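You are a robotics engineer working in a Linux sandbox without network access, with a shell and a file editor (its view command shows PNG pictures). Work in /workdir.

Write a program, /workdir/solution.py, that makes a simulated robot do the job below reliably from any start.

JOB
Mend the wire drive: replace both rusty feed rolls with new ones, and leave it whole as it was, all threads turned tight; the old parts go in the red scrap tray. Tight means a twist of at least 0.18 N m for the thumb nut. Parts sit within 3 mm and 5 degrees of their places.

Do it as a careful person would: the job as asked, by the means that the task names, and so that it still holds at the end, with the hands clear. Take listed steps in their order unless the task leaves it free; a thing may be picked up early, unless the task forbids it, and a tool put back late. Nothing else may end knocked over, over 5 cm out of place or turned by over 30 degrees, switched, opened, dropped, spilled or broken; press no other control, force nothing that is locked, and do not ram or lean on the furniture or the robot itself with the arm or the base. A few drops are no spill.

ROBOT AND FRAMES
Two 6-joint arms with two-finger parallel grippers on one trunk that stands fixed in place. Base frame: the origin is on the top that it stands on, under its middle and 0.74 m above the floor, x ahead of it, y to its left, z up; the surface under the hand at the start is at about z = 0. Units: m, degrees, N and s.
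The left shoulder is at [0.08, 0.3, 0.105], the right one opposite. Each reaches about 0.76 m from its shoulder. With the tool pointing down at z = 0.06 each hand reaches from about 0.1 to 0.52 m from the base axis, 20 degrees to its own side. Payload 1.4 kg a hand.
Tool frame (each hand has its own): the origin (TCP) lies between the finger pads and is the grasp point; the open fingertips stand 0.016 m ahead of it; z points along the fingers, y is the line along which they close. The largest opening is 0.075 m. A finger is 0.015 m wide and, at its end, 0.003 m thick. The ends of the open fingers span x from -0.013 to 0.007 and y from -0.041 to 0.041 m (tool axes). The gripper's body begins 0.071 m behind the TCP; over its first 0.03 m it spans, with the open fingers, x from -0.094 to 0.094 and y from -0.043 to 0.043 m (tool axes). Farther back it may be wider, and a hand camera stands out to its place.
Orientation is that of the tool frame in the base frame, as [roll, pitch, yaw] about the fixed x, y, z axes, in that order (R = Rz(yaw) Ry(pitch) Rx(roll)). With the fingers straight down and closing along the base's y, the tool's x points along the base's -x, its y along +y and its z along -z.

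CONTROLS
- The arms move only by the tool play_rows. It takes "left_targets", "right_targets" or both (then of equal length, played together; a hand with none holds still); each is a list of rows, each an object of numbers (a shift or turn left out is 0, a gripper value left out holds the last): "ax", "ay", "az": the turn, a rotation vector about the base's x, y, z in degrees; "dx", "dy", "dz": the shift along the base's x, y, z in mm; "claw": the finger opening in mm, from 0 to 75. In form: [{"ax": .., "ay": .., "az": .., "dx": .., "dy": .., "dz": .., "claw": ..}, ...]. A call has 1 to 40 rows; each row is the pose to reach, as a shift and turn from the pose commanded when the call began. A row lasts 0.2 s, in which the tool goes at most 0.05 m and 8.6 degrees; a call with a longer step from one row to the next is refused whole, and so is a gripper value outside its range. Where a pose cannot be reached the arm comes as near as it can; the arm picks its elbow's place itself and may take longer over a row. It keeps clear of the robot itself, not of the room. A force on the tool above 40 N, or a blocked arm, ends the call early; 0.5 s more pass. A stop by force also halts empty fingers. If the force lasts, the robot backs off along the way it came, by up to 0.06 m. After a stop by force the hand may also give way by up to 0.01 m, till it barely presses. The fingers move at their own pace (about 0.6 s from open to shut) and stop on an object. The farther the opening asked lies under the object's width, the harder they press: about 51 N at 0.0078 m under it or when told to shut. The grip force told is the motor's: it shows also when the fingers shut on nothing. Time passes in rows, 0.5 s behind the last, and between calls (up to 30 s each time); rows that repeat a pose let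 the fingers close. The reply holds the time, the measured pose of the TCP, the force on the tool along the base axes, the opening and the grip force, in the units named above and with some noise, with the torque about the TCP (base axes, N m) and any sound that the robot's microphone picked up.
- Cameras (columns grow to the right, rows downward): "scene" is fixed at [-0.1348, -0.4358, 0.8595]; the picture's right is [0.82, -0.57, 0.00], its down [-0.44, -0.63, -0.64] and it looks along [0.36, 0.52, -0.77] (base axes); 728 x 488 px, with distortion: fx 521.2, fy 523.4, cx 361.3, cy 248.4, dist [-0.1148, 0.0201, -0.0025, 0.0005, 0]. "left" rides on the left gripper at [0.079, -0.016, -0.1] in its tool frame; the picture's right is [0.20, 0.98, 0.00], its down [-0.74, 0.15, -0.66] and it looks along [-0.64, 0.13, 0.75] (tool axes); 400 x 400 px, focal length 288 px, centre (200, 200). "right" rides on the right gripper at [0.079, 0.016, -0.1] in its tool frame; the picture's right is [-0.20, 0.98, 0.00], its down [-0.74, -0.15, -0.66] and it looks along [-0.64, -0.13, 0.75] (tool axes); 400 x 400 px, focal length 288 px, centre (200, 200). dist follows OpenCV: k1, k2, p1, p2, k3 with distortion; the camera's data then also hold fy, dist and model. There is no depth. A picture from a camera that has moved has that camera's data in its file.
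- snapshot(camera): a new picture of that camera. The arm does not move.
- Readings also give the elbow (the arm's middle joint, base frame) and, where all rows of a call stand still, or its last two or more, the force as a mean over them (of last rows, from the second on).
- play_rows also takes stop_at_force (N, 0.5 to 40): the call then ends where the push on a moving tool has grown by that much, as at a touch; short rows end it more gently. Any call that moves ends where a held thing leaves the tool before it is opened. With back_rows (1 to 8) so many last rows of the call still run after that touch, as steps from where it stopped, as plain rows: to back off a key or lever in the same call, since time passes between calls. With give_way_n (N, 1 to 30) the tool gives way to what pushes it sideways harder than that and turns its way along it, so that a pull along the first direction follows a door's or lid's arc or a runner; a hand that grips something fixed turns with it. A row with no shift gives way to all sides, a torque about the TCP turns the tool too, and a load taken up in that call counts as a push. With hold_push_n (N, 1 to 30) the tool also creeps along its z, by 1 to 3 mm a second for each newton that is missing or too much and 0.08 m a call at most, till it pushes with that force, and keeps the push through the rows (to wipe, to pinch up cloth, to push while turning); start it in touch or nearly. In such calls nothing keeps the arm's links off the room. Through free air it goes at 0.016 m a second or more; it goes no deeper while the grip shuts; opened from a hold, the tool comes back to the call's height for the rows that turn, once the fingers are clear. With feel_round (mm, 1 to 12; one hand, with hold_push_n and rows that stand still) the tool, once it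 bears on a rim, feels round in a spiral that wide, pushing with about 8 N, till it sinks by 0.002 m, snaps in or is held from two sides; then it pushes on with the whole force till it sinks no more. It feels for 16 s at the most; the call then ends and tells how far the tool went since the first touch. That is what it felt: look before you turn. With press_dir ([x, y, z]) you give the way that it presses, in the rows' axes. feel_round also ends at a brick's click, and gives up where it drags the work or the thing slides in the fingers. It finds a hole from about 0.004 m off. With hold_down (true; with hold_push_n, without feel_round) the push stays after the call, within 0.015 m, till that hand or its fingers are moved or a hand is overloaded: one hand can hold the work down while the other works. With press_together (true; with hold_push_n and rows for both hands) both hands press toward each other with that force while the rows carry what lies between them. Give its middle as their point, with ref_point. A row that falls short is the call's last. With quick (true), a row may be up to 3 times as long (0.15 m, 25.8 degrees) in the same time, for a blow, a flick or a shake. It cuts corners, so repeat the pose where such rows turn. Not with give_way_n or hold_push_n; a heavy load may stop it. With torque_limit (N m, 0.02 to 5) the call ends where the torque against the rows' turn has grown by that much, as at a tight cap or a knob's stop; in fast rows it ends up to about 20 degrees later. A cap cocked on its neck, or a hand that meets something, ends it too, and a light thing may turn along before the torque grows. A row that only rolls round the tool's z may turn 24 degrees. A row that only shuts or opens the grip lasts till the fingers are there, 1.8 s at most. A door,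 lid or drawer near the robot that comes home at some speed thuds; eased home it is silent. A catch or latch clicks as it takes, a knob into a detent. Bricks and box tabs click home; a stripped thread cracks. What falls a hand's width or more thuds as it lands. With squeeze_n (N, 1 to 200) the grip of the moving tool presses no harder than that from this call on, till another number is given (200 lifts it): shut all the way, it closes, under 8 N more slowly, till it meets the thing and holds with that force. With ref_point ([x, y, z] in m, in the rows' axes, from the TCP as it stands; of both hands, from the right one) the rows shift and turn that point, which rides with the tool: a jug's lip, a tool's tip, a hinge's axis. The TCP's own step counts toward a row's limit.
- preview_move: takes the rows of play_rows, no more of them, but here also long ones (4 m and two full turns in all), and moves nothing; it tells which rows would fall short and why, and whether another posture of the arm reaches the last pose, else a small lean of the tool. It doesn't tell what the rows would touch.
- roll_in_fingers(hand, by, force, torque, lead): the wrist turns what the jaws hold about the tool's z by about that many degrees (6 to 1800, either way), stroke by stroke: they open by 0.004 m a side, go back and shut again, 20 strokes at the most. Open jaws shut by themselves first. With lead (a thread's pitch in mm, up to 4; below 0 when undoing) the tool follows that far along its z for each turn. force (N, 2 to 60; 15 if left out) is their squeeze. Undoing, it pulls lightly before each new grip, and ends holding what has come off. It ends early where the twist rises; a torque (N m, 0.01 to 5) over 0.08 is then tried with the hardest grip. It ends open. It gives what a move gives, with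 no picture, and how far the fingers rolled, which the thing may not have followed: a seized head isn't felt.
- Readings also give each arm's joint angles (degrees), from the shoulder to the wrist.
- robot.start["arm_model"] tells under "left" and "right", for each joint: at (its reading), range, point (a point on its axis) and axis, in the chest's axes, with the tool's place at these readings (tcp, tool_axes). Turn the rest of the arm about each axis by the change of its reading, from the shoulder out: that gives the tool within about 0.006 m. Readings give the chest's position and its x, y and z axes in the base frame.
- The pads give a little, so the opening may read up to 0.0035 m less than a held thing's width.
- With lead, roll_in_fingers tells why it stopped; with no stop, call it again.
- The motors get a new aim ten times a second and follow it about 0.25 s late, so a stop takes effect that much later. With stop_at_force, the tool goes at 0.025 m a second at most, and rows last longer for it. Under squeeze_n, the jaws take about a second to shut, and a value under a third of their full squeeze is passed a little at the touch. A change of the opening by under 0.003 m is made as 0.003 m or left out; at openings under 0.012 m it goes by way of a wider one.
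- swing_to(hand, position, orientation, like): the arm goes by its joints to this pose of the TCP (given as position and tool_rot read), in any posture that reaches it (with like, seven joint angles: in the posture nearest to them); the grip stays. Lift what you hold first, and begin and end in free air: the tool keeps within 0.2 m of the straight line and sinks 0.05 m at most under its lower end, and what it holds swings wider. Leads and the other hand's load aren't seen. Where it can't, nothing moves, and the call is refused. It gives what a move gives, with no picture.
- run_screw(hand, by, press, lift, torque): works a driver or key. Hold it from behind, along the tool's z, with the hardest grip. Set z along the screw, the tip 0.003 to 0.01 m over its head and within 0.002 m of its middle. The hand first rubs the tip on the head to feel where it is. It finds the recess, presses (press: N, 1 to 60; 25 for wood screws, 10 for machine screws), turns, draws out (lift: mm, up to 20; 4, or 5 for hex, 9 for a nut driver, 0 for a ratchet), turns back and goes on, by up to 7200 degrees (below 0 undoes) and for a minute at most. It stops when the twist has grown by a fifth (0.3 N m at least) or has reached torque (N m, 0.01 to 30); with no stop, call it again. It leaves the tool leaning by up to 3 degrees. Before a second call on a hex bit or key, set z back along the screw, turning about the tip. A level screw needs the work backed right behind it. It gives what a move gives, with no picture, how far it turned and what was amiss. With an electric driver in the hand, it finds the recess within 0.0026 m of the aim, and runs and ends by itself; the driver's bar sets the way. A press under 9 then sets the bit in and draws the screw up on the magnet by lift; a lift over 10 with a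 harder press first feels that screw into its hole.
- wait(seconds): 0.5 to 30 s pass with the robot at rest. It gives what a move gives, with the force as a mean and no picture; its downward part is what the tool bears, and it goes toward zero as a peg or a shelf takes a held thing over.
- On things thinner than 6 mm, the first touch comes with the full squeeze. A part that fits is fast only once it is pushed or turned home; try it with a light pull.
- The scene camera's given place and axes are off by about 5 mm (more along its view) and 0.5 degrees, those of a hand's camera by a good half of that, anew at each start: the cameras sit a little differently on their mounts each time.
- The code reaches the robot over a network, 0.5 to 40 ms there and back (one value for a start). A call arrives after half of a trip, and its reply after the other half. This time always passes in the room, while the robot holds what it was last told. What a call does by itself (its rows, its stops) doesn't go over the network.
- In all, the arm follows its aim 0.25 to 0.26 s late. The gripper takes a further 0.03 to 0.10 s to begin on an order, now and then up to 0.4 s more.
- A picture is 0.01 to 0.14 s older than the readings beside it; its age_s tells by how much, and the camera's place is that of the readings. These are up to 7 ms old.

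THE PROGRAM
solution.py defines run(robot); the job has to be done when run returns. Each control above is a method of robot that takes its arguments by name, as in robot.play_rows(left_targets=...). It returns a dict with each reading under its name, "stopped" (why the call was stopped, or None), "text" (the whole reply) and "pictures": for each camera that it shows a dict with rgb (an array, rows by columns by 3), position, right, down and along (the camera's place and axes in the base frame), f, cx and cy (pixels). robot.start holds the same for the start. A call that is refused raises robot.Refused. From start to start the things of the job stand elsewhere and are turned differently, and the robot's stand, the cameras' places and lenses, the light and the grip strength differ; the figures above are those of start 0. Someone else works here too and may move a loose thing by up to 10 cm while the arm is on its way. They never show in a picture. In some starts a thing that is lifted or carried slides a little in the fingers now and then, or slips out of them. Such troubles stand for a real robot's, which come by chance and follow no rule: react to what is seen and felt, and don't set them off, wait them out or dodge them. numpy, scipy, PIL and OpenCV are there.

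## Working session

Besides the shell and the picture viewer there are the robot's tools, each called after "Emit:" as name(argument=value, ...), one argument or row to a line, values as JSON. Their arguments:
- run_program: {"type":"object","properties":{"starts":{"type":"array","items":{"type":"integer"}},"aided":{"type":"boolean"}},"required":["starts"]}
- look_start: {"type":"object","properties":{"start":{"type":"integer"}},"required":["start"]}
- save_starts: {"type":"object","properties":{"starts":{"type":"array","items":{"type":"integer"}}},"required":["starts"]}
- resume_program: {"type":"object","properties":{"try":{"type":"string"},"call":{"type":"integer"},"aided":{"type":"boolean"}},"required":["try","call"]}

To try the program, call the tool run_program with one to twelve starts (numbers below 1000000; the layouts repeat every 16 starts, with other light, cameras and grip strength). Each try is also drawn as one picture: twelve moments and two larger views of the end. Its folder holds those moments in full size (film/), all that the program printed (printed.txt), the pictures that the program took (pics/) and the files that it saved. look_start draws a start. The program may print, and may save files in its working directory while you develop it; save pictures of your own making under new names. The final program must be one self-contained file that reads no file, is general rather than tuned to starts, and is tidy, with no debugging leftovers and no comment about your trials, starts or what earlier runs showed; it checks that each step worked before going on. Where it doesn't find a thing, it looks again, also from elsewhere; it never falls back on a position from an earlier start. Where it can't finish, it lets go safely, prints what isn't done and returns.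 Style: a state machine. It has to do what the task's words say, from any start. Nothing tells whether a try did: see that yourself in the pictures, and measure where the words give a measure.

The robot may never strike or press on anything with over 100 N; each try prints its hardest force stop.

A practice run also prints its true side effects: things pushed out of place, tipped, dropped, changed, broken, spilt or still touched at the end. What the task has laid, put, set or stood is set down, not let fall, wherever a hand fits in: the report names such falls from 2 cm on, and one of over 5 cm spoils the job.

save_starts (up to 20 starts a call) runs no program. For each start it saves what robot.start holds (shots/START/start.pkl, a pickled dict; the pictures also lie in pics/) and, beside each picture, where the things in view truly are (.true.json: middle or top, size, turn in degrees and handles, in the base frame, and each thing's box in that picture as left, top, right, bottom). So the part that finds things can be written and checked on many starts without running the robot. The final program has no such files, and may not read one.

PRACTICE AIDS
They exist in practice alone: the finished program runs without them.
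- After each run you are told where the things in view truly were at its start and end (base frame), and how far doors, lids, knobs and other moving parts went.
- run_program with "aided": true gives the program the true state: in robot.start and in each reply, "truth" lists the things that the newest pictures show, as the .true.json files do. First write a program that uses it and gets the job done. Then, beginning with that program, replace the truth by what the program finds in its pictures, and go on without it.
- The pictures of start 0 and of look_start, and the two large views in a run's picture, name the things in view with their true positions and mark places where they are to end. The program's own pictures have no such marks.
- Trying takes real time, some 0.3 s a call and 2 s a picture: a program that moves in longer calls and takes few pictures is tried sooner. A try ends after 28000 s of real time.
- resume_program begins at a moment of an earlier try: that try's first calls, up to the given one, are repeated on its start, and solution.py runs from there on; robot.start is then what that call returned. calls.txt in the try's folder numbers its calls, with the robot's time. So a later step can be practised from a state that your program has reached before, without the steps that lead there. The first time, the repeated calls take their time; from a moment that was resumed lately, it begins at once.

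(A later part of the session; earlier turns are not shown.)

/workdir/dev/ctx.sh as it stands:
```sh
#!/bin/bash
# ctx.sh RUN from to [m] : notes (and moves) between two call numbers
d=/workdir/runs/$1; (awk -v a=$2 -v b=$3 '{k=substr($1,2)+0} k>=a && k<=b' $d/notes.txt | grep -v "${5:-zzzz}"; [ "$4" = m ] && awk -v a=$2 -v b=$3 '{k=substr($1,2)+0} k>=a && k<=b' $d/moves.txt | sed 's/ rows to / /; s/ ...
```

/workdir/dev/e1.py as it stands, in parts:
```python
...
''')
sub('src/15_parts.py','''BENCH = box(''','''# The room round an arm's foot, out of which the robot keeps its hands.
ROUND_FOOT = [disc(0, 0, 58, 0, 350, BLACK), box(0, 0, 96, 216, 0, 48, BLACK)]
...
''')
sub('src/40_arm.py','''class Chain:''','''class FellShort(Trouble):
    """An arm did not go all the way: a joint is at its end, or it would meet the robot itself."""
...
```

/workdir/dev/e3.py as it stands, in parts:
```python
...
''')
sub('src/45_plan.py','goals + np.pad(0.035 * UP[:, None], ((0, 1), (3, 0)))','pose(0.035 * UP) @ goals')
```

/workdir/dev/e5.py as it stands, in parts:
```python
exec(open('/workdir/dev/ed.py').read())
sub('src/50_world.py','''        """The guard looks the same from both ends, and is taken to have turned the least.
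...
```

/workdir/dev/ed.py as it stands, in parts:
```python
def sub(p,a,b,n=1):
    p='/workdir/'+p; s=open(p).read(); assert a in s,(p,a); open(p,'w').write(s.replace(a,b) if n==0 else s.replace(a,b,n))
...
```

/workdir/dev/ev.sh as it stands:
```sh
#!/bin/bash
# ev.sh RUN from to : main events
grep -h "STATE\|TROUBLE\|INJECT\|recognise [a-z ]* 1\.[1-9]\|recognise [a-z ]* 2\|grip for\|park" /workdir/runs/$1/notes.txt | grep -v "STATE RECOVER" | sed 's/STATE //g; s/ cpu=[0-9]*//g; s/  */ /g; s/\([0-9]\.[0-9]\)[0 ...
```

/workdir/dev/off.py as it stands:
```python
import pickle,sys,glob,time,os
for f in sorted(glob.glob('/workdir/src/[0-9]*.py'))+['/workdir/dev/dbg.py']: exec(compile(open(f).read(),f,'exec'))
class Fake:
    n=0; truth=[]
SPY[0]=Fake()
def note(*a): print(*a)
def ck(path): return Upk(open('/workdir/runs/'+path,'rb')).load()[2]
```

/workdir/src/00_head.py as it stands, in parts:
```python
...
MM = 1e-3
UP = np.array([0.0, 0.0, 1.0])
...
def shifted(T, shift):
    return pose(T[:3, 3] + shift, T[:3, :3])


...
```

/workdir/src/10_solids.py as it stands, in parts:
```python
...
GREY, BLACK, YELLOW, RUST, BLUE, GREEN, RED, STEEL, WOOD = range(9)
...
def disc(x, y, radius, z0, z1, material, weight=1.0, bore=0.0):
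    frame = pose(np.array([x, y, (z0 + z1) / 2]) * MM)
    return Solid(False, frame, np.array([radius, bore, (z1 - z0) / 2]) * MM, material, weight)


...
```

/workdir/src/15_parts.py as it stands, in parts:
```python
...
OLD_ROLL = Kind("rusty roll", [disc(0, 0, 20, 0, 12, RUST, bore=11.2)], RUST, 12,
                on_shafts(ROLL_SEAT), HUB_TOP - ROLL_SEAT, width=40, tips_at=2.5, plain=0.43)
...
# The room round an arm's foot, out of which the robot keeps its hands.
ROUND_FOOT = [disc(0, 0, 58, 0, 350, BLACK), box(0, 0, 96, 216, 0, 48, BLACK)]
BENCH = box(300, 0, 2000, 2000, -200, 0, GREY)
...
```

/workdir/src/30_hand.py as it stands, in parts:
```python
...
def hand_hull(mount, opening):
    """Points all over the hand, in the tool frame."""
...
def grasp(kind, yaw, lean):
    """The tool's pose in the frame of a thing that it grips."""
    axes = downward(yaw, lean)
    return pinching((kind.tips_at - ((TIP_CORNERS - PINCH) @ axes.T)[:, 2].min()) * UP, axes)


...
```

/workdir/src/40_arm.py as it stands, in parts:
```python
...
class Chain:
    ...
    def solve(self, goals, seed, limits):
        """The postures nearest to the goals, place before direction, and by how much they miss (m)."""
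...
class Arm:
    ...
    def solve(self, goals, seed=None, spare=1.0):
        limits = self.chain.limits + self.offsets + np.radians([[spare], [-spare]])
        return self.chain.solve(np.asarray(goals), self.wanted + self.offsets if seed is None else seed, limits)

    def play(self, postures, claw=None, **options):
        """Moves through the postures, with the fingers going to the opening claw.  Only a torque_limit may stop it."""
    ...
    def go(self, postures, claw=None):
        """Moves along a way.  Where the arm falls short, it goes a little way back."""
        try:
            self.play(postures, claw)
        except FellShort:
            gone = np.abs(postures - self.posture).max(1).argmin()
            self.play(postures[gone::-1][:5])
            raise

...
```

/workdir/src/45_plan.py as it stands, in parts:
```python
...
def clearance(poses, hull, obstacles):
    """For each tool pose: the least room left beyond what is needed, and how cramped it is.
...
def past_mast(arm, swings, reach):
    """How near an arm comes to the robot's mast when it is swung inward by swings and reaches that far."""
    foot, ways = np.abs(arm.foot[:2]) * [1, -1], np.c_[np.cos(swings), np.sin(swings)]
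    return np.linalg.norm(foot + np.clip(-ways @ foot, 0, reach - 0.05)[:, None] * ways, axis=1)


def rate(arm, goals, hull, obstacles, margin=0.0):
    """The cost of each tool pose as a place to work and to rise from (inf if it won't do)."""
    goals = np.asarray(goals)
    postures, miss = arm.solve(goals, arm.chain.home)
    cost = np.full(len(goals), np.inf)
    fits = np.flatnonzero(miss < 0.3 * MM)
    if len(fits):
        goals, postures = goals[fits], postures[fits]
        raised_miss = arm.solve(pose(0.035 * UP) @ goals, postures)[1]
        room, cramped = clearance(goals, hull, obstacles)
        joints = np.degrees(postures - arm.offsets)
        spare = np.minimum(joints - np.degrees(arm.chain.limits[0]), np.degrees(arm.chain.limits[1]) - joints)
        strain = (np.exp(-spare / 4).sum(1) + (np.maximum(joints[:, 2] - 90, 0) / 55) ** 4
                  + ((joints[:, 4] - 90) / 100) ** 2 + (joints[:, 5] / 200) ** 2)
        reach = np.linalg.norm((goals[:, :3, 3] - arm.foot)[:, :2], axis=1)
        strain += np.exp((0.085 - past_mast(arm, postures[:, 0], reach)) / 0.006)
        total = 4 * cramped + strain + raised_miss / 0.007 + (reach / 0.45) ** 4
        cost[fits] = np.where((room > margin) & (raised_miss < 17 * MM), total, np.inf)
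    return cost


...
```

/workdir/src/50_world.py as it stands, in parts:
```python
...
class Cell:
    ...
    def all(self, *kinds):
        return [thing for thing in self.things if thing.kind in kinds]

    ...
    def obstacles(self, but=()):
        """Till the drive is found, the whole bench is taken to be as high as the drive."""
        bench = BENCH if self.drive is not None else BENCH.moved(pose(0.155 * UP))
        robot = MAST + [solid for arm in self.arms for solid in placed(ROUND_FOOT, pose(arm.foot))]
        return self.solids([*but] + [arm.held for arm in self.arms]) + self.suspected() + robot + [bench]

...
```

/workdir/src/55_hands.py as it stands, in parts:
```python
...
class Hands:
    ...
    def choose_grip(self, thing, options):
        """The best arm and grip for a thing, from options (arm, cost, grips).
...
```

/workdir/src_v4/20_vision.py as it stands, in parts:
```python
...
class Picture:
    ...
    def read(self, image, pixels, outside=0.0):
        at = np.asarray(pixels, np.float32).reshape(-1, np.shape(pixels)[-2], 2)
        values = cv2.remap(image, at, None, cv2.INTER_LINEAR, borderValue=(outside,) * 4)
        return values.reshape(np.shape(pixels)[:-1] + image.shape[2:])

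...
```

```bash
cd /workdir && cp dev/solution_clean_033.py solution.py; for r in 040_start171 041_start168; do echo "== $r"; dev/ev.sh $r; grep -h "drag " runs/$r/notes.txt; done
```

```text
== 040_start171
#308 SCRAP_ROLL t=640
#308 grip for guard 0.6 (left, r20, w20, h40, 0.05)
#320 park guard [400. 540. 0.] 70.9 tilt 0
#331 TROUBLE SCRAP_ROLL the way to the scrap tray had to be cleared
#335 SCRAP_ROLL t=673
#335 grip for rusty roll 2.7 (left, r10, w10, h-90, 0.04)
#358 SCRAP_ROLL t=710
#358 grip for rusty roll 2.8 (left, r10, w10, h-70, 0.04)
#387 ROLL_ON t=752
#387 grip for new roll 3.9 (left, r10, w10, h-94, 0.04)
#438 ROLL_ON t=806
#438 grip for new roll 10.1 (right, r15, w15, h-48, 0.04)
#466 TROUBLE ROLL_ON stopped in row 7 (right hand): the held thing left the tool; the commanded pose is now the measured one
#471 FIND_PARTS t=848
== 041_start168
#319 SCRAP_ROLL t=558
#319 grip for rusty roll 8.1 (left, r15, w15, h46, 0.04)
#320 TROUBLE SCRAP_ROLL there is no free way for the left hand
#324 FIND_PARTS t=568
#334 recognise rusty roll 1.58 0.88 t1 h80 at [149.4 287.6 9.6] tilt 1 err [5.4 4.6 3.6] t0
#334 SCRAP_ROLL t=584
#334 grip for rusty roll 10.8 (left, r15, w16, h49, 0.04)
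#335 TROUBLE SCRAP_ROLL there is no free way for the left hand
#339 FIND_PARTS t=596
#349 recognise rusty roll 1.58 0.88 t1 h-61 at [148.5 292.6 6.6] tilt 1 err [4.5 9.6 0.6] t0
#349 SCRAP_ROLL t=612
#349 grip for rusty roll 13.7 (left, r0, w1, h39, 0.04)
#352 TROUBLE SCRAP_ROLL the left hand fell short on its way
```

```bash
cd /workdir && dev/ctx.sh 041_start168 349 353 m "drive\|locate [gstp]" | cut -c1-190; cat > dev/t24.py <<'E'
exec(open('/workdir/dev/off.py').read())
job=ck('041_start168/ck_319.pkl'); cell,hands=job.cell,job.hands; g=[r for r in cell.all(OLD_ROLL) if r.T is not None][0]
arm=cell.arms[0]; print(arm.foot,np.degrees(arm.offsets))
arm,grip=hands.choose_grip(g,[(arm,0,[grasp(OLD_ROLL,y,l) for y in OLD_ROLL.yaws for l in OLD_ROLL.leans])])
goal=g.T@grip
for dz in (0,0.02,0.04,0.06,0.1,0.14):
    G=shifted(goal,dz*UP)[None]
    print(dz,[clearance(G,hand_hull(arm.mount,o),cell.obstacles([g]))[0]*1e3 for o in (0.054,0.075)],np.degrees(arm.solve(G,arm.chain.home)[0]))
E
python3 dev/t24.py
```

```text
#349 recognise rusty roll 1.58 0.88 t1 h-61 | 1.56 0.88 t179 h119 at [148.5 292.6 6.6] tilt 1 err [4.5 9.6 0.6] t0
#349 STATE SCRAP_ROLL t=612 cpu=17
#349 grip for rusty roll 13.73771220707828 ('left', 'rel lean 0', 'world lean 1', 'heading 39', 0.04)
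#350 r 26 [120.7 -669.8 63.9 -4.2 13.8 -144.6] | p [274.5 -505.4 231.8] j [-45. -3.2 83.7 74.9 88. 0.3] w 74.7 F [1.0, -0.8, 0.1]
#351 TXT ["left hand out of reach, approached as far as the arm can: row 17 (row 17: the arm would meet the robot's body; short by 0.012 m and 2.0 degrees)"]
#351 l 18 [-101.5 -197.4 -96. -11.2 16.5 -5.6 75. ] | p [158.6 294.4 126.5] j [-10.7 -33.6 127.5 83.4 89.4 30. ] w 75.0 F [-0.6, 3.8, -0.3]
#352 TXT ["left hand out of reach, approached as far as the arm can: row 1 (row 1: the arm would meet the robot's body; short by 0.014 m and 2.0 degrees)"]
#352 TROUBLE SCRAP_ROLL the left hand fell short on its way
#352 STATE RECOVER t=625 cpu=18
#352 l 5 [60.6 54.9 45.2 1.4 -5.4 14.2] | p [158.5 294.2 126.5] j [-10.6 -33.6 127.5 83.4 89.4 30. ] w 75.0 F [1.1, 1.1, 0.7]
[0.  0.3 0. ] [ 0.6  0.4 -0.9 -2.6  1.  -0.2]
grip for rusty roll 4.225889289001208 ('left', 'rel lean 15', 'world lean 15', 'heading 46', 0.04)
0 [array([0.3]), array([-0.5])] [[-19.3 -11.7 144.4  60.9  84.7  26.3]]
0.02 [array([8.4]), array([2.1])] [[-19.3 -14.1 141.2  66.6  84.7  26.3]]
0.04 [array([8.4]), array([2.1])] [[-19.3 -16.  137.7  72.   84.7  26.3]]
0.06 [array([8.4]), array([2.1])] [[-19.3 -17.4 133.9  77.2  84.7  26.3]]
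0.1 [array([9.]), array([2.7])] [[-20.  -25.  127.5  84.4  84.   25.2]]
0.14 [array([11.4]), array([5.1])] [[ -3.7 -40.1 119.1  84.4 100.4  42.6]]
```

```bash
cd /workdir && cat > dev/t25.py <<'E'
exec(open('/workdir/dev/off.py').read())
for r in ('041_start168/ck_319.pkl','041_start168/ck_349.pkl','040_start171/ck_335.pkl','037_start165/ck_318.pkl'):
    job=ck(r)
    for a in job.cell.arms: print(r,a.foot/MM,a.drawn.points[0]/MM,np.degrees(a.offsets))
E
python3 dev/t25.py
```

```text
041_start168/ck_319.pkl [ 49.2 298.1   0. ] [ 60.1 300.1  64.1] [ 0.6  0.4 -0.9 -2.6  1.  -0.2]
041_start168/ck_319.pkl [  74.2 -299.3    0. ] [  60.1 -299.9   64.1] [ 0.2  0.4  0.5  3.3  1.7 -0.6]
041_start168/ck_349.pkl [ 49.2 298.1   0. ] [ 60.1 300.1  64.1] [ 0.6  0.4 -0.9 -2.6  1.  -0.3]
041_start168/ck_349.pkl [  74.2 -299.3    0. ] [  60.1 -299.9   64.1] [ 0.2  0.4  0.5  3.3  1.8 -0.6]
040_start171/ck_335.pkl [ 67.8 299.    0. ] [ 60.  300.   64.1] [-0.1  0.3  0.   2.2 -0.5  0.1]
040_start171/ck_335.pkl [  53.4 -299.8    0. ] [  60.  -300.    64.1] [-0.4 -0.5  0.1 -0.5 -0.1  3.1]
037_start165/ck_318.pkl [ 62.2 293.6   0. ] [ 60.  300.4  64.1] [-0.   0.7 -0.2  0.9  3.3 -2. ]
037_start165/ck_318.pkl [  62.3 -294.     0. ] [  60.  -299.6   64.1] [-0.2 -0.4  0.1 -0.9  1.7  0.2]
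```

```bash
cd /workdir && cat > dev/e6.py <<'E'
exec(open('/workdir/dev/ed.py').read())
sub('src/15_parts.py','disc(0, 0, 58, 0, 350, BLACK)','disc(0, 0, 66, 0, 350, BLACK)')
sub('src/40_arm.py','self.play(postures[gone::-1][:5])','self.play(postures[max(gone - 2, 0)::-1][:3])')
E
python3 dev/e6.py; python3 dev/t24.py 2>&1 | head -3; cat dev/t16.py; echo 5 > dev/nstates.txt; dev/mk.sh x9
```

```text
[0.  0.3 0. ] [ 0.6  0.4 -0.9 -2.6  1.  -0.2]
grip for rusty roll 5.588191155484402 ('left', 'rel lean 15', 'world lean 15', 'heading 46', 0.04)
0 [array([0.3]), array([-5.9])] [[-19.3 -11.7 144.4  60.9  84.7  26.3]]
exec(open('/workdir/dev/dry.py').read())
import io,contextlib
for l in map(int,sys.argv[1:]):
    job=world(l); OUT.clear(); buf=io.StringIO()
    with contextlib.redirect_stdout(buf): job.run()
    print(l,'NOT DONE' in buf.getvalue(),' | '.join(o for o in OUT if 'new roll' in o or 'TROUBLE' in o or 'rusty' in o).replace('grip for ','').replace('rusty roll','old').replace('rel lean ','r').replace('world lean ','w').replace('heading ','h').replace(', 0.04','').replace("'",""))
```

Emit:
resume_program(
  try="039_start168",
  call=319,
  aided=true,
)

```text
start 168: the program ran to its end; ended at 597 s after 20 calls; force stops 0; side effects: wd worn0 was dropped, not set down; picture: runs/042_start168/film.png
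truly, at the start (base frame, m): new feed roll middle [0.297, -0.144, 0.006], turned -52.0 degrees; new feed roll middle [0.086, -0.119, 0.006], turned 172.0 degrees; roll guard middle [0.188, 0.0, 0.111], turned -90.0 degrees; scrap top [0.27, 0.3, 0.004], turned -90.0 degrees; red scrap tray middle [0.27, 0.3, 0.015], turned -90.0 degrees; peg board middle [0.2, -0.27, 0.01], turned -90.0 degrees; leaflet middle [0.552, 0.015, 0.133], turned -94.0 degrees
truly, at the end (base frame, m): new feed roll middle [0.297, -0.144, 0.006], turned -52.0 degrees; new feed roll middle [0.086, -0.119, 0.006], turned 172.0 degrees; thumb nut middle [0.398, 0.423, 0.009], turned -85.0 degrees; thumb nut middle [0.246, -0.498, 0.009], turned 46.0 degrees; roll guard middle [0.256, 0.522, 0.033], turned -7.0 degrees; rusty feed roll middle [0.144, 0.283, 0.006], turned 62.0 degrees; rusty feed roll middle [0.204, -0.033, 0.096], turned -90.0 degrees; scrap top [0.27, 0.3, 0.004], turned -90.0 degrees; red scrap tray middle [0.27, 0.3, 0.015], turned -90.0 degrees; peg board middle [0.2, -0.27, 0.01], turned -90.0 degrees
restored (np.float64(0.0002999999999999947), '/workdir/runs/039_start168/ck_319.pkl', 319)
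SCRAP_ROLL: there is no free way for the left hand
SCRAP_ROLL: there is no free way for the left hand
Traceback (most recent call last):
  File "solution.py", line 2533, in run
    (globals().get('experiment') or Job.run)(job)
    ~~~~~~~~~~~~~~~~~~~~~~~~~~~~~~~~~~~~~~~~^^^^^
  File "solution.py", line 2546, in experiment
    job.run()
    ~~~~~~~^^
  File "solution.py", line 2251, in run
    checkpoint(self)  # DBG
    ~~~~~~~~~~^^^^^^
  File "solution.py", line 2544, in checkpoint
    if stop[0]<0: raise SystemError('enough')
                  ^^^^^^^^^^^^^^^^^^^^^^^^^^^
SystemError: enough
```

```bash
cd /workdir && cp dev/solution_clean_033.py solution.py; for r in 042_start168; do echo "== $r"; dev/ev.sh $r; grep -h "drag " runs/$r/notes.txt; done
```

```text
== 042_start168
#319 SCRAP_ROLL t=558
#319 grip for rusty roll 9.5 (left, r15, w15, h46, 0.04)
#320 TROUBLE SCRAP_ROLL there is no free way for the left hand
#324 FIND_PARTS t=568
#334 recognise rusty roll 1.59 0.88 t0 h-48 at [149.3 290.9 7.6] tilt 0 err [5.3 7.9 1.6] t0
#334 SCRAP_ROLL t=584
#334 grip for rusty roll 12.7 (left, r15, w15, h47, 0.04)
#335 TROUBLE SCRAP_ROLL there is no free way for the left hand
#339 FIND_PARTS t=596
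```

```bash
cd /workdir && cat > dev/e7.py <<'E'
exec(open('/workdir/dev/ed.py').read())
sub('src/15_parts.py','disc(0, 0, 66, 0, 350, BLACK)','disc(0, 0, 62, 0, 350, BLACK)')
sub('src/45_plan.py','''        strain += np.exp((0.085 - past_mast(arm, postures[:, 0], reach)) / 0.006)
''','''        strain += np.exp((0.085 - past_mast(arm, postures[:, 0], reach)) / 0.006) + np.exp((0.12 - reach) / 0.008)
''')
E
python3 dev/e7.py; echo 5 > dev/nstates.txt; dev/mk.sh x9; export OMP_NUM_THREADS=1 OPENBLAS_NUM_THREADS=1; (python3 dev/t16.py 0 1 2 3 4 5 6 7 > dev/o1.txt 2>&1 &) ; python3 dev/t16.py 8 9 10 11 12 13 14 15 > dev/o2.txt 2>&1; sleep 20; cat dev/o1.txt dev/o2.txt | sed 's/\([0-9]\.[0-9]\)[0-9]\{4,\}/\1/g' | cut -c1-250
```

```text
0 False old 3.7 (left, r10, w10, h-80) | old 3.9 (left, r10, w10, h-70) | new roll 7.0 (right, r15, w15, h-10) | new roll 5.9 (right, r40, w40, h20)
1 False old 4.1 (left, r10, w10, h-80) | old 4.8 (left, r20, w20, h-70) | new roll 4.6 (right, r30, w30, h-10) | new roll 3.5 (right, r10, w10, h-30)
2 False old 3.7 (left, r0, w0, h-90) | old 3.8 (left, r10, w10, h-70) | new roll 6.8 (left, r25, w2, h-70) | new roll 6.5 (left, r30, w30, h-10)
3 False old 3.8 (left, r10, w10, h-80) | old 4.1 (left, r10, w10, h-70) | new roll 4.6 (right, r20, w20, h0) | new roll 4.8 (right, r0, w0, h-70)
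4 False old 3.6 (left, r10, w10, h-80) | old 3.7 (left, r10, w10, h-70) | new roll 4.2 (left, r0, w0, h-80) | new roll 6.8 (left, r40, w40, h20)
5 False old 4.7 (left, r20, w20, h-80) | old 5.6 (left, r30, w30, h-70) | new roll 3.7 (right, r0, w0, h-20) | new roll 5.9 (right, r40, w14, h1)
6 False old 4.7 (left, r20, w20, h-80) | old 5.6 (left, r30, w30, h-70) | new roll 4.9 (right, r15, w15, h-210) | new roll 8.1 (right, r0, w0, h-70)
7 False old 3.6 (left, r10, w10, h-80) | old 3.8 (left, r10, w10, h-70) | new roll 3.8 (left, r0, w0, h-90) | new roll 4.1 (left, r10, w10, h-90)
8 False old 3.8 (left, r0, w0, h-90) | old 4.1 (left, r10, w10, h-70) | new roll 4.6 (right, r30, w30, h-240) | new roll 4.6 (right, r10, w10, h-220)
9 False old 4.1 (left, r10, w10, h-80) | old 4.8 (left, r20, w20, h-70) | new roll 3.7 (right, r10, w10, h10) | new roll 4.0 (right, r10, w10, h-60)
10 False old 4.7 (left, r20, w20, h-80) | old 5.6 (left, r30, w30, h-70) | new roll 4.4 (right, r10, w10, h-210) | new roll 4.2 (right, r20, w20, h0)
11 False old 3.6 (left, r0, w0, h-80) | old 3.6 (left, r10, w10, h-70) | new roll 3.9 (left, r10, w10, h-90) | new roll 10.2 (right, r15, w15, h-40)
12 False old 4.7 (left, r20, w20, h-80) | old 5.6 (left, r30, w30, h-70) | new roll 4.2 (right, r0, w0, h-40) | new roll 4.5 (right, r15, w15, h-70)
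13 False old 4.7 (left, r20, w20, h-80) | old 5.6 (left, r30, w30, h-70) | new roll 3.5 (right, r10, w10, h-20) | new roll 3.5 (right, r10, w10, h-10)
14 False old 3.8 (left, r10, w10, h-80) | old 4.1 (left, r10, w10, h-70) | new roll 4.2 (right, r10, w10, h-210) | new roll 4.8 (right, r15, w15, h-50)
15 False old 3.8 (left, r10, w10, h-80) | old 4.1 (left, r10, w10, h-70) | new roll 4.3 (right, r20, w20, h0) | new roll 4.4 (right, r0, w0, h30)
```

Emit:
resume_program(
  try="039_start168",
  call=319,
  aided=true,
)

```text
start 168: the program ran to its end; ended at 684 s after 80 calls; force stops 0; side effects: none; picture: runs/043_start168/film.png
truly, at the start (base frame, m): new feed roll middle [0.297, -0.144, 0.006], turned -52.0 degrees; new feed roll middle [0.086, -0.119, 0.006], turned 172.0 degrees; roll guard middle [0.188, 0.0, 0.111], turned -90.0 degrees; scrap top [0.27, 0.3, 0.004], turned -90.0 degrees; red scrap tray middle [0.27, 0.3, 0.015], turned -90.0 degrees; peg board middle [0.2, -0.27, 0.01], turned -90.0 degrees; leaflet middle [0.552, 0.015, 0.133], turned -94.0 degrees
truly, at the end (base frame, m): new feed roll middle [0.297, -0.144, 0.006], turned -52.0 degrees; new feed roll middle [0.086, -0.119, 0.006], turned 172.0 degrees; thumb nut middle [0.398, 0.423, 0.009], turned -85.0 degrees; thumb nut middle [0.246, -0.498, 0.009], turned 46.0 degrees; roll guard middle [0.256, 0.522, 0.033], turned -7.0 degrees; rusty feed roll middle [0.183, 0.24, 0.006], turned 93.0 degrees; rusty feed roll middle [0.204, -0.033, 0.096], turned -90.0 degrees; scrap top [0.272, 0.293, 0.004], turned -85.0 degrees; red scrap tray middle [0.272, 0.293, 0.015], turned -85.0 degrees; peg board middle [0.2, -0.27, 0.01], turned -90.0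 degrees; leaflet middle [0.552, 0.015, 0.133], turned -94.0 degrees
restored (np.float64(0.0002999999999999947), '/workdir/runs/039_start168/ck_319.pkl', 319)
SCRAP_ROLL: stopped in row 9 (left hand): the held thing left the tool; the commanded pose is now the measured one
SCRAP_ROLL: the fingers do not get down beside the rusty roll
Traceback (most recent call last):
  File "solution.py", line 2533, in run
    (globals().get('experiment') or Job.run)(job)
    ~~~~~~~~~~~~~~~~~~~~~~~~~~~~~~~~~~~~~~~~^^^^^
  File "solution.py", line 2546, in experiment
    job.run()
    ~~~~~~~^^
  File "solution.py", line 2251, in run
    checkpoint(self)  # DBG
    ~~~~~~~~~~^^^^^^
  File "solution.py", line 2544, in checkpoint
    if stop[0]<0: raise SystemError('enough')
                  ^^^^^^^^^^^^^^^^^^^^^^^^^^^
SystemError: enough
```

```bash
cd /workdir && cp dev/solution_clean_033.py solution.py; for r in 043_start168; do echo "== $r"; dev/ev.sh $r; grep -h "drag " runs/$r/notes.txt; done
```

```text
== 043_start168
#319 SCRAP_ROLL t=558
#319 grip for rusty roll inf None
#319 grip for rusty roll inf None
#345 recognise rusty roll 1.62 0.92 t9 h38 at [155.5 239.2 8.7] tilt 9 err [1.5 0.2 2.7] t0
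#345 grip for rusty roll 4.5 (left, r0, w9, h25, 0.04)
#364 TROUBLE SCRAP_ROLL stopped in row 9 (left hand): the held thing left the tool; the commanded pose is now the measured one
#369 FIND_PARTS t=643
#379 recognise rusty roll 1.56 0.89 t26 h-157 at [184.7 238.2 8.1] tilt 26 err [ 1.7 -1.8 2.1] t0
#379 SCRAP_ROLL t=661
#379 grip for rusty roll 3.9 (left, r15, w11, h25, 0.04)
#395 TROUBLE SCRAP_ROLL the fingers do not get down beside the rusty roll
#399 FIND_PARTS t=684
#319 drag rusty roll 2.5413139001891407 ('left', array([151.7, 285.1,  27.9]), array([ -7.3,  41.6, -90.6]), np.float64(19.079467473282108), array([ 10.4, -59.1,   0. ]))
```

```bash
cd /workdir; ls; ls dev | head -80; wc -l src/*.py solution.py; cmp solution.py dev/solution_clean_033.py && echo same
```

```text
dev
pics
runs
shots
solution.py
src
src_v1
src_v2
src_v3
src_v4
start0
a.py
b.py
ba.py
base.py
c.py
c1.png
c2.png
c3.png
cam.py
chk.py
crop.py
ctx.sh
d.py
dbg.py
dry.py
e1.py
e2.py
e3.py
e4.py
e5.py
e6.py
e7.py
e8.py
ed.py
ev.sh
f1.py
falls.pkl
final.py
fing.pkl
fing.py
g1.py
kin.py
lib.py
m.png
m0.png
m1.png
m2.png
m3.png
mk.sh
model0.py
mont.py
nstates.txt
o.png
o1.txt
o2.txt
off.py
ortho.py
p1.pkl
p1.py
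p2.py
pic.py
r1.py
r2.py
r3.py
rows.py
shots.py
solution_clean_033.py
sum.sh
t1.py
t10.py
t11.py
t12.py
t13.py
t14.py
t15.py
t16.py
t17.py
t18.py
t19.py
t2.py
t20.py
t21.py
t22.py
t23.py
t24.py
t25.py
t3.py
t4.py
t5.py
t6.py
   109 src/00_head.py
   117 src/10_solids.py
    98 src/15_parts.py
   324 src/20_vision.py
   125 src/25_fallen.py
   124 src/30_hand.py
   299 src/40_arm.py
    85 src/45_plan.py
   262 src/50_world.py
   462 src/55_hands.py
   203 src/58_fit.py
   255 src/60_job.py
  2341 solution.py
  4804 total
same
```

```bash
cd /workdir; dev/ctx.sh 043_start168 364 399 m | cut -c1-220 | head -120
```

```text
#364 TXT ['heard: thud', 'stopped in row 9 (left hand): the held thing left the tool; the commanded pose is now the measured one']
#364 TROUBLE SCRAP_ROLL stopped in row 9 (left hand): the held thing left the tool; the commanded pose is now the measured one
#364 STATE RECOVER t=639 cpu=26
#364 l 25 [123.3 93.8 15.2 -3.4 -1.6 -36.5] | p [235.1 262.1 119.7] j [2.1 -11.3 116.4 77.6 89.2 41.5] w 0.0 F [0.8, -0.1, -0.1]
#365 l 1 [0. 0. 0. -0. 0. -0.] | p [235.1 262.1 119.7] j [2.1 -11.3 116.4 77.6 89.2 41.5] w 0.0 F [0.3, 1.0, -0.4]
#366 l 3 [0. 0. 0. -0. 0. -0. 0.] | p [235.1 262.1 119.8] j [2.1 -11.3 116.4 77.6 89.2 41.5] w 0.0 F [0.0, 0.2, 0.7]
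#367 l 1 [0. 0. 0. 0. 0. 0. 14.] | p [235.1 262.1 119.7] j [2.1 -11.3 116.4 77.6 89.2 41.5] w 14.0 F [0.7, 0.0, 0.0]
#368 l 5 [0.3 -0. 39.8 -0.1 -0.7 -0. ] | p [234.7 262. 159. ] j [2. -11.3 107.4 86.1 89.1 41.4] w 14.0 F [-1.3, -0.2, -2.1]
#369 locate guard 0.85 62 at [260.1 518.7 34.9] tilt 1 err [4.1 -3.3 1.9] t0
#369 locate thumb nut 0.80 12 at [402.6 422.2 3.4] tilt 0 err [4.6 -0.8 -5.6] t0
#369 locate scrap tray 0.68 89 at [276.5 300. 11. ] tilt 2 err [2.5 -0. -4. ] t0
#369 STATE FIND_PARTS t=643 cpu=28
#370 l 12 [13.7 226.2 58.7 11.7 -15.4 6.2] | p [248.4 486.2 217.6] j [-45.3 -4.1 86.5 80.5 89.3 0.8] w 14.0 F [0.4, -2.3, -2.6]
#371 search rusty roll [238.3 260.7 6. ] 3 342
#372 l 12 [0.2 -214.9 -126.7 -22.8 26.7 -4.6 75. ] | p [249.3 275.5 92.3] j [-7.7 3.4 114. 77.6 80.7 32. ] w 75.0 F [0.1, 0.6, 2.9]
#373 locate scrap tray 0.80 104 at [275.1 297.2 13.2] tilt 1 err [1.1 -2.8 -1.8] t0
#374 l 8 [-50.8 -20.6 -0.5 0.4 0.9 0.2 75. ] | p [198.9 253.8 92.8] j [-3.3 -7.4 124.5 78.1 80.2 36.6] w 75.0 F [1.0, 1.1, 1.8]
#375 locate scrap tray 0.51 47 at [276.4 297.9 10.9] tilt 2 err [2.4 -2.1 -4.1] t0
#376 l 5 [-4.9 -4.6 -1.6 -0.1 -0.1 0. 75. ] | p [193.6 249.2 90.1] j [-2.2 -8.3 125.9 77.7 79.9 37.8] w 75.0 F [1.6, 0.9, 0.1]
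#377 locate scrap tray 0.44 31 at [277.8 304.1 7.9] tilt 1 err [3.8 4.1 -7.1] t0
#378 l 15 [3.3 -10.4 1.7 -2.4 -0.6 -59.9 75. ] | p [197.3 237.7 90.6] j [21.6 0.7 117.8 79.7 88.2 2.9] w 75.0 F [-2.1, 0.5, -1.8]
#379 locate scrap tray 0.60 71 at [280.1 297.9 10.3] tilt 2 err [6.1 -2.1 -4.7] t0
#379 recognise rusty roll 1.56 0.89 t26 h-157 | 1.55 0.89 t154 h23 at [184.7 238.2 8.1] tilt 26 err [1.7 -1.8 2.1] t0
#379 STATE SCRAP_ROLL t=661 cpu=33
#379 grip for rusty roll 3.9905856420611783 ('left', 'rel lean 15', 'world lean 11', 'heading 25', 0.04)
#380 l 21 [-19.1 5.2 -21.8 3.2 -26.8 43.1 75. ] | p [178.3 241.8 70.5] j [20.1 -29.9 138. 66.7 95.9 44.8] w 75.0 F [0.4, -2.0, 2.2]
#381 locate thumb nut 0.86 19 at [405.5 423. 6.2] tilt 0 err [7.5 -0. -2.8] t0
#381 locate rusty roll 0.76 65 at [187.2 239.7 5.1] tilt 0 err [4.2 -0.3 -0.9] t0
#381 locate scrap tray 0.74 71 at [285.8 302.7 8.4] tilt 3 err [11.8 2.7 -6.6] t0
#382 l 1 [0. 0. 0. 0. 0. -0. 54.] | p [178.5 242.1 69.6] j [20.3 -29.9 138.2 66.4 96.1 44.9] w 54.0 F [1.0, -0.6, 0.4]
#383 l 4 [8.5 0. -21.3 -11.3 23.7 0.8] | p [183.6 242.6 48.2] j [5.3 -3.7 132.2 68. 81.7 29.7] w 54.0 F [-1.4, 1.4, 0.8]
#384 l 1 [2.5 0.3 0. -0.2 -0.2 0.5] | p [186.5 243.7 48. ] j [4.6 -3.5 131.9 67.8 81.5 29.6] w 54.0 F [-2.0, -0.1, 0.7]
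#385 l 1 [0.2 -0.7 0. -0. -0.1 -0.1] | p [186.5 243.5 48.1] j [4.7 -3.5 131.9 67.8 81.5 29.6] w 54.0 F [-0.9, -0.1, -1.1]
#386 locate rusty roll 0.64 66 at [185.2 238.7 6. ] tilt 0 err [2.2 -1.3 0. ] t0
#386 hover error [-1.8 -1.7 0.3] 0.39264692173551224
#387 l 1 [-2. -1. 0.9 0.4 -0.1 0.1] | p [186.6 242. 48.7] j [5.1 -3.9 132. 67.8 81.5 30.1] w 54.0 F [1.6, 1.0, -0.7]
#388 l 1 [-1.5 -0.1 0. 0.3 0.2 0.1] | p [186.1 241.9 49.1] j [5.3 -4.2 132.1 67.8 81.5 30.2] w 54.0 F [-5.0, 2.7, -1.1]
#389 l 1 [-1.1 0. 0. 0.2 0.3 0.1] | p [185.6 241.5 49.2] j [5.4 -4.2 132.1 67.9 81.5 30.5] w 54.0 F [-1.1, 1.5, 0.3]
#390 l 1 [-0.7 0.4 0. 0.1 0.1 -0.1] | p [185.1 242.4 49.2] j [5.1 -4.2 132.1 68. 81.7 30.6] w 54.0 F [3.6, -1.5, 0.2]
#391 locate rusty roll 0.66 65 at [184.8 239.3 6. ] tilt 0 err [1.8 -0.7 0. ] t0
#391 hover error [-0.8 0. -0.9] 0.279104137956531
#392 down lag [1.3 -0.6 10.1]
#392 l 3 [-0.5 0.3 -23.7 0.1 0.1 0. ] | p [185.6 241.6 34.6] j [5.3 -2.5 134.2 64.2 81.6 30.6] w 53.8 F [0.5, 0.8, 7.7]
#393 l 1 [-1. 0.5 -8.1 0.1 0.1 -0.2] | p [185.9 241.3 34.2] j [5.1 -2.2 134.1 64.1 81.3 30.3] w 53.6 F [-0.6, 4.0, 16.5]
#394 l 1 [-1.3 0.7 -3.9 0.4 0. -0.2] | p [185.8 241.4 33.5] j [5.1 -2.6 134.5 63.7 81.2 30.2] w 53.6 F [3.0, 4.2, 21.0]
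#395 down lag then [1.2 -2.5 9. ]
#395 TROUBLE SCRAP_ROLL the fingers do not get down beside the rusty roll
#395 STATE RECOVER t=681 cpu=36
#395 l 1 [-1.2 0.6 0. 0.5 0.3 -0.2] | p [185.5 239.7 33.5] j [5.4 -2.6 134.6 63.6 81. 30.6] w 53.7 F [4.9, 6.8, 19.0]
#396 l 1 [1.3 -2.5 8.8 -0.8 -0.4 0.3] | p [183.5 238.2 33.3] j [5.9 -2.5 134.8 63.6 80.8 30.8] w 53.9 F [2.4, 2.4, 10.2]
#397 l 1 [0. 0. 0. -0. 0. 0. 67.9] | p [182.6 237.9 32.6] j [5.9 -2.7 135.1 63.6 80.7 30.9] w 67.8 F [1.7, 1.4, 10.0]
#398 l 5 [0.4 -0. 39.7 -0. -0. 0. ] | p [180.6 240.9 61.7] j [5.9 -5.8 130.6 71.6 81.8 31.1] w 67.9 F [-2.6, 1.1, -3.1]
#399 STATE FIND_PARTS t=684 cpu=37
```

```bash
cd /workdir; ls runs/043_start168/pics | tail -30; dev/ctx.sh 043_start168 399 520 - | cut -c1-200 | grep -v locate | head -40
```

```text
393_left.json
393_left.png
397_left.json
397_left.png
401_left.json
401_left.png
404_left.json
404_left.png
410_left.json
410_left.png
416_left.json
416_left.png
418_scene.json
418_scene.png
420_left.json
420_left.png
422_left.json
422_left.png
424_left.json
424_left.png
426_left.json
426_left.png
428_left.json
428_left.png
433_left.json
433_left.png
438_left.json
438_left.png
447_left.json
447_left.png
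#399 STATE FIND_PARTS t=684 cpu=37
```

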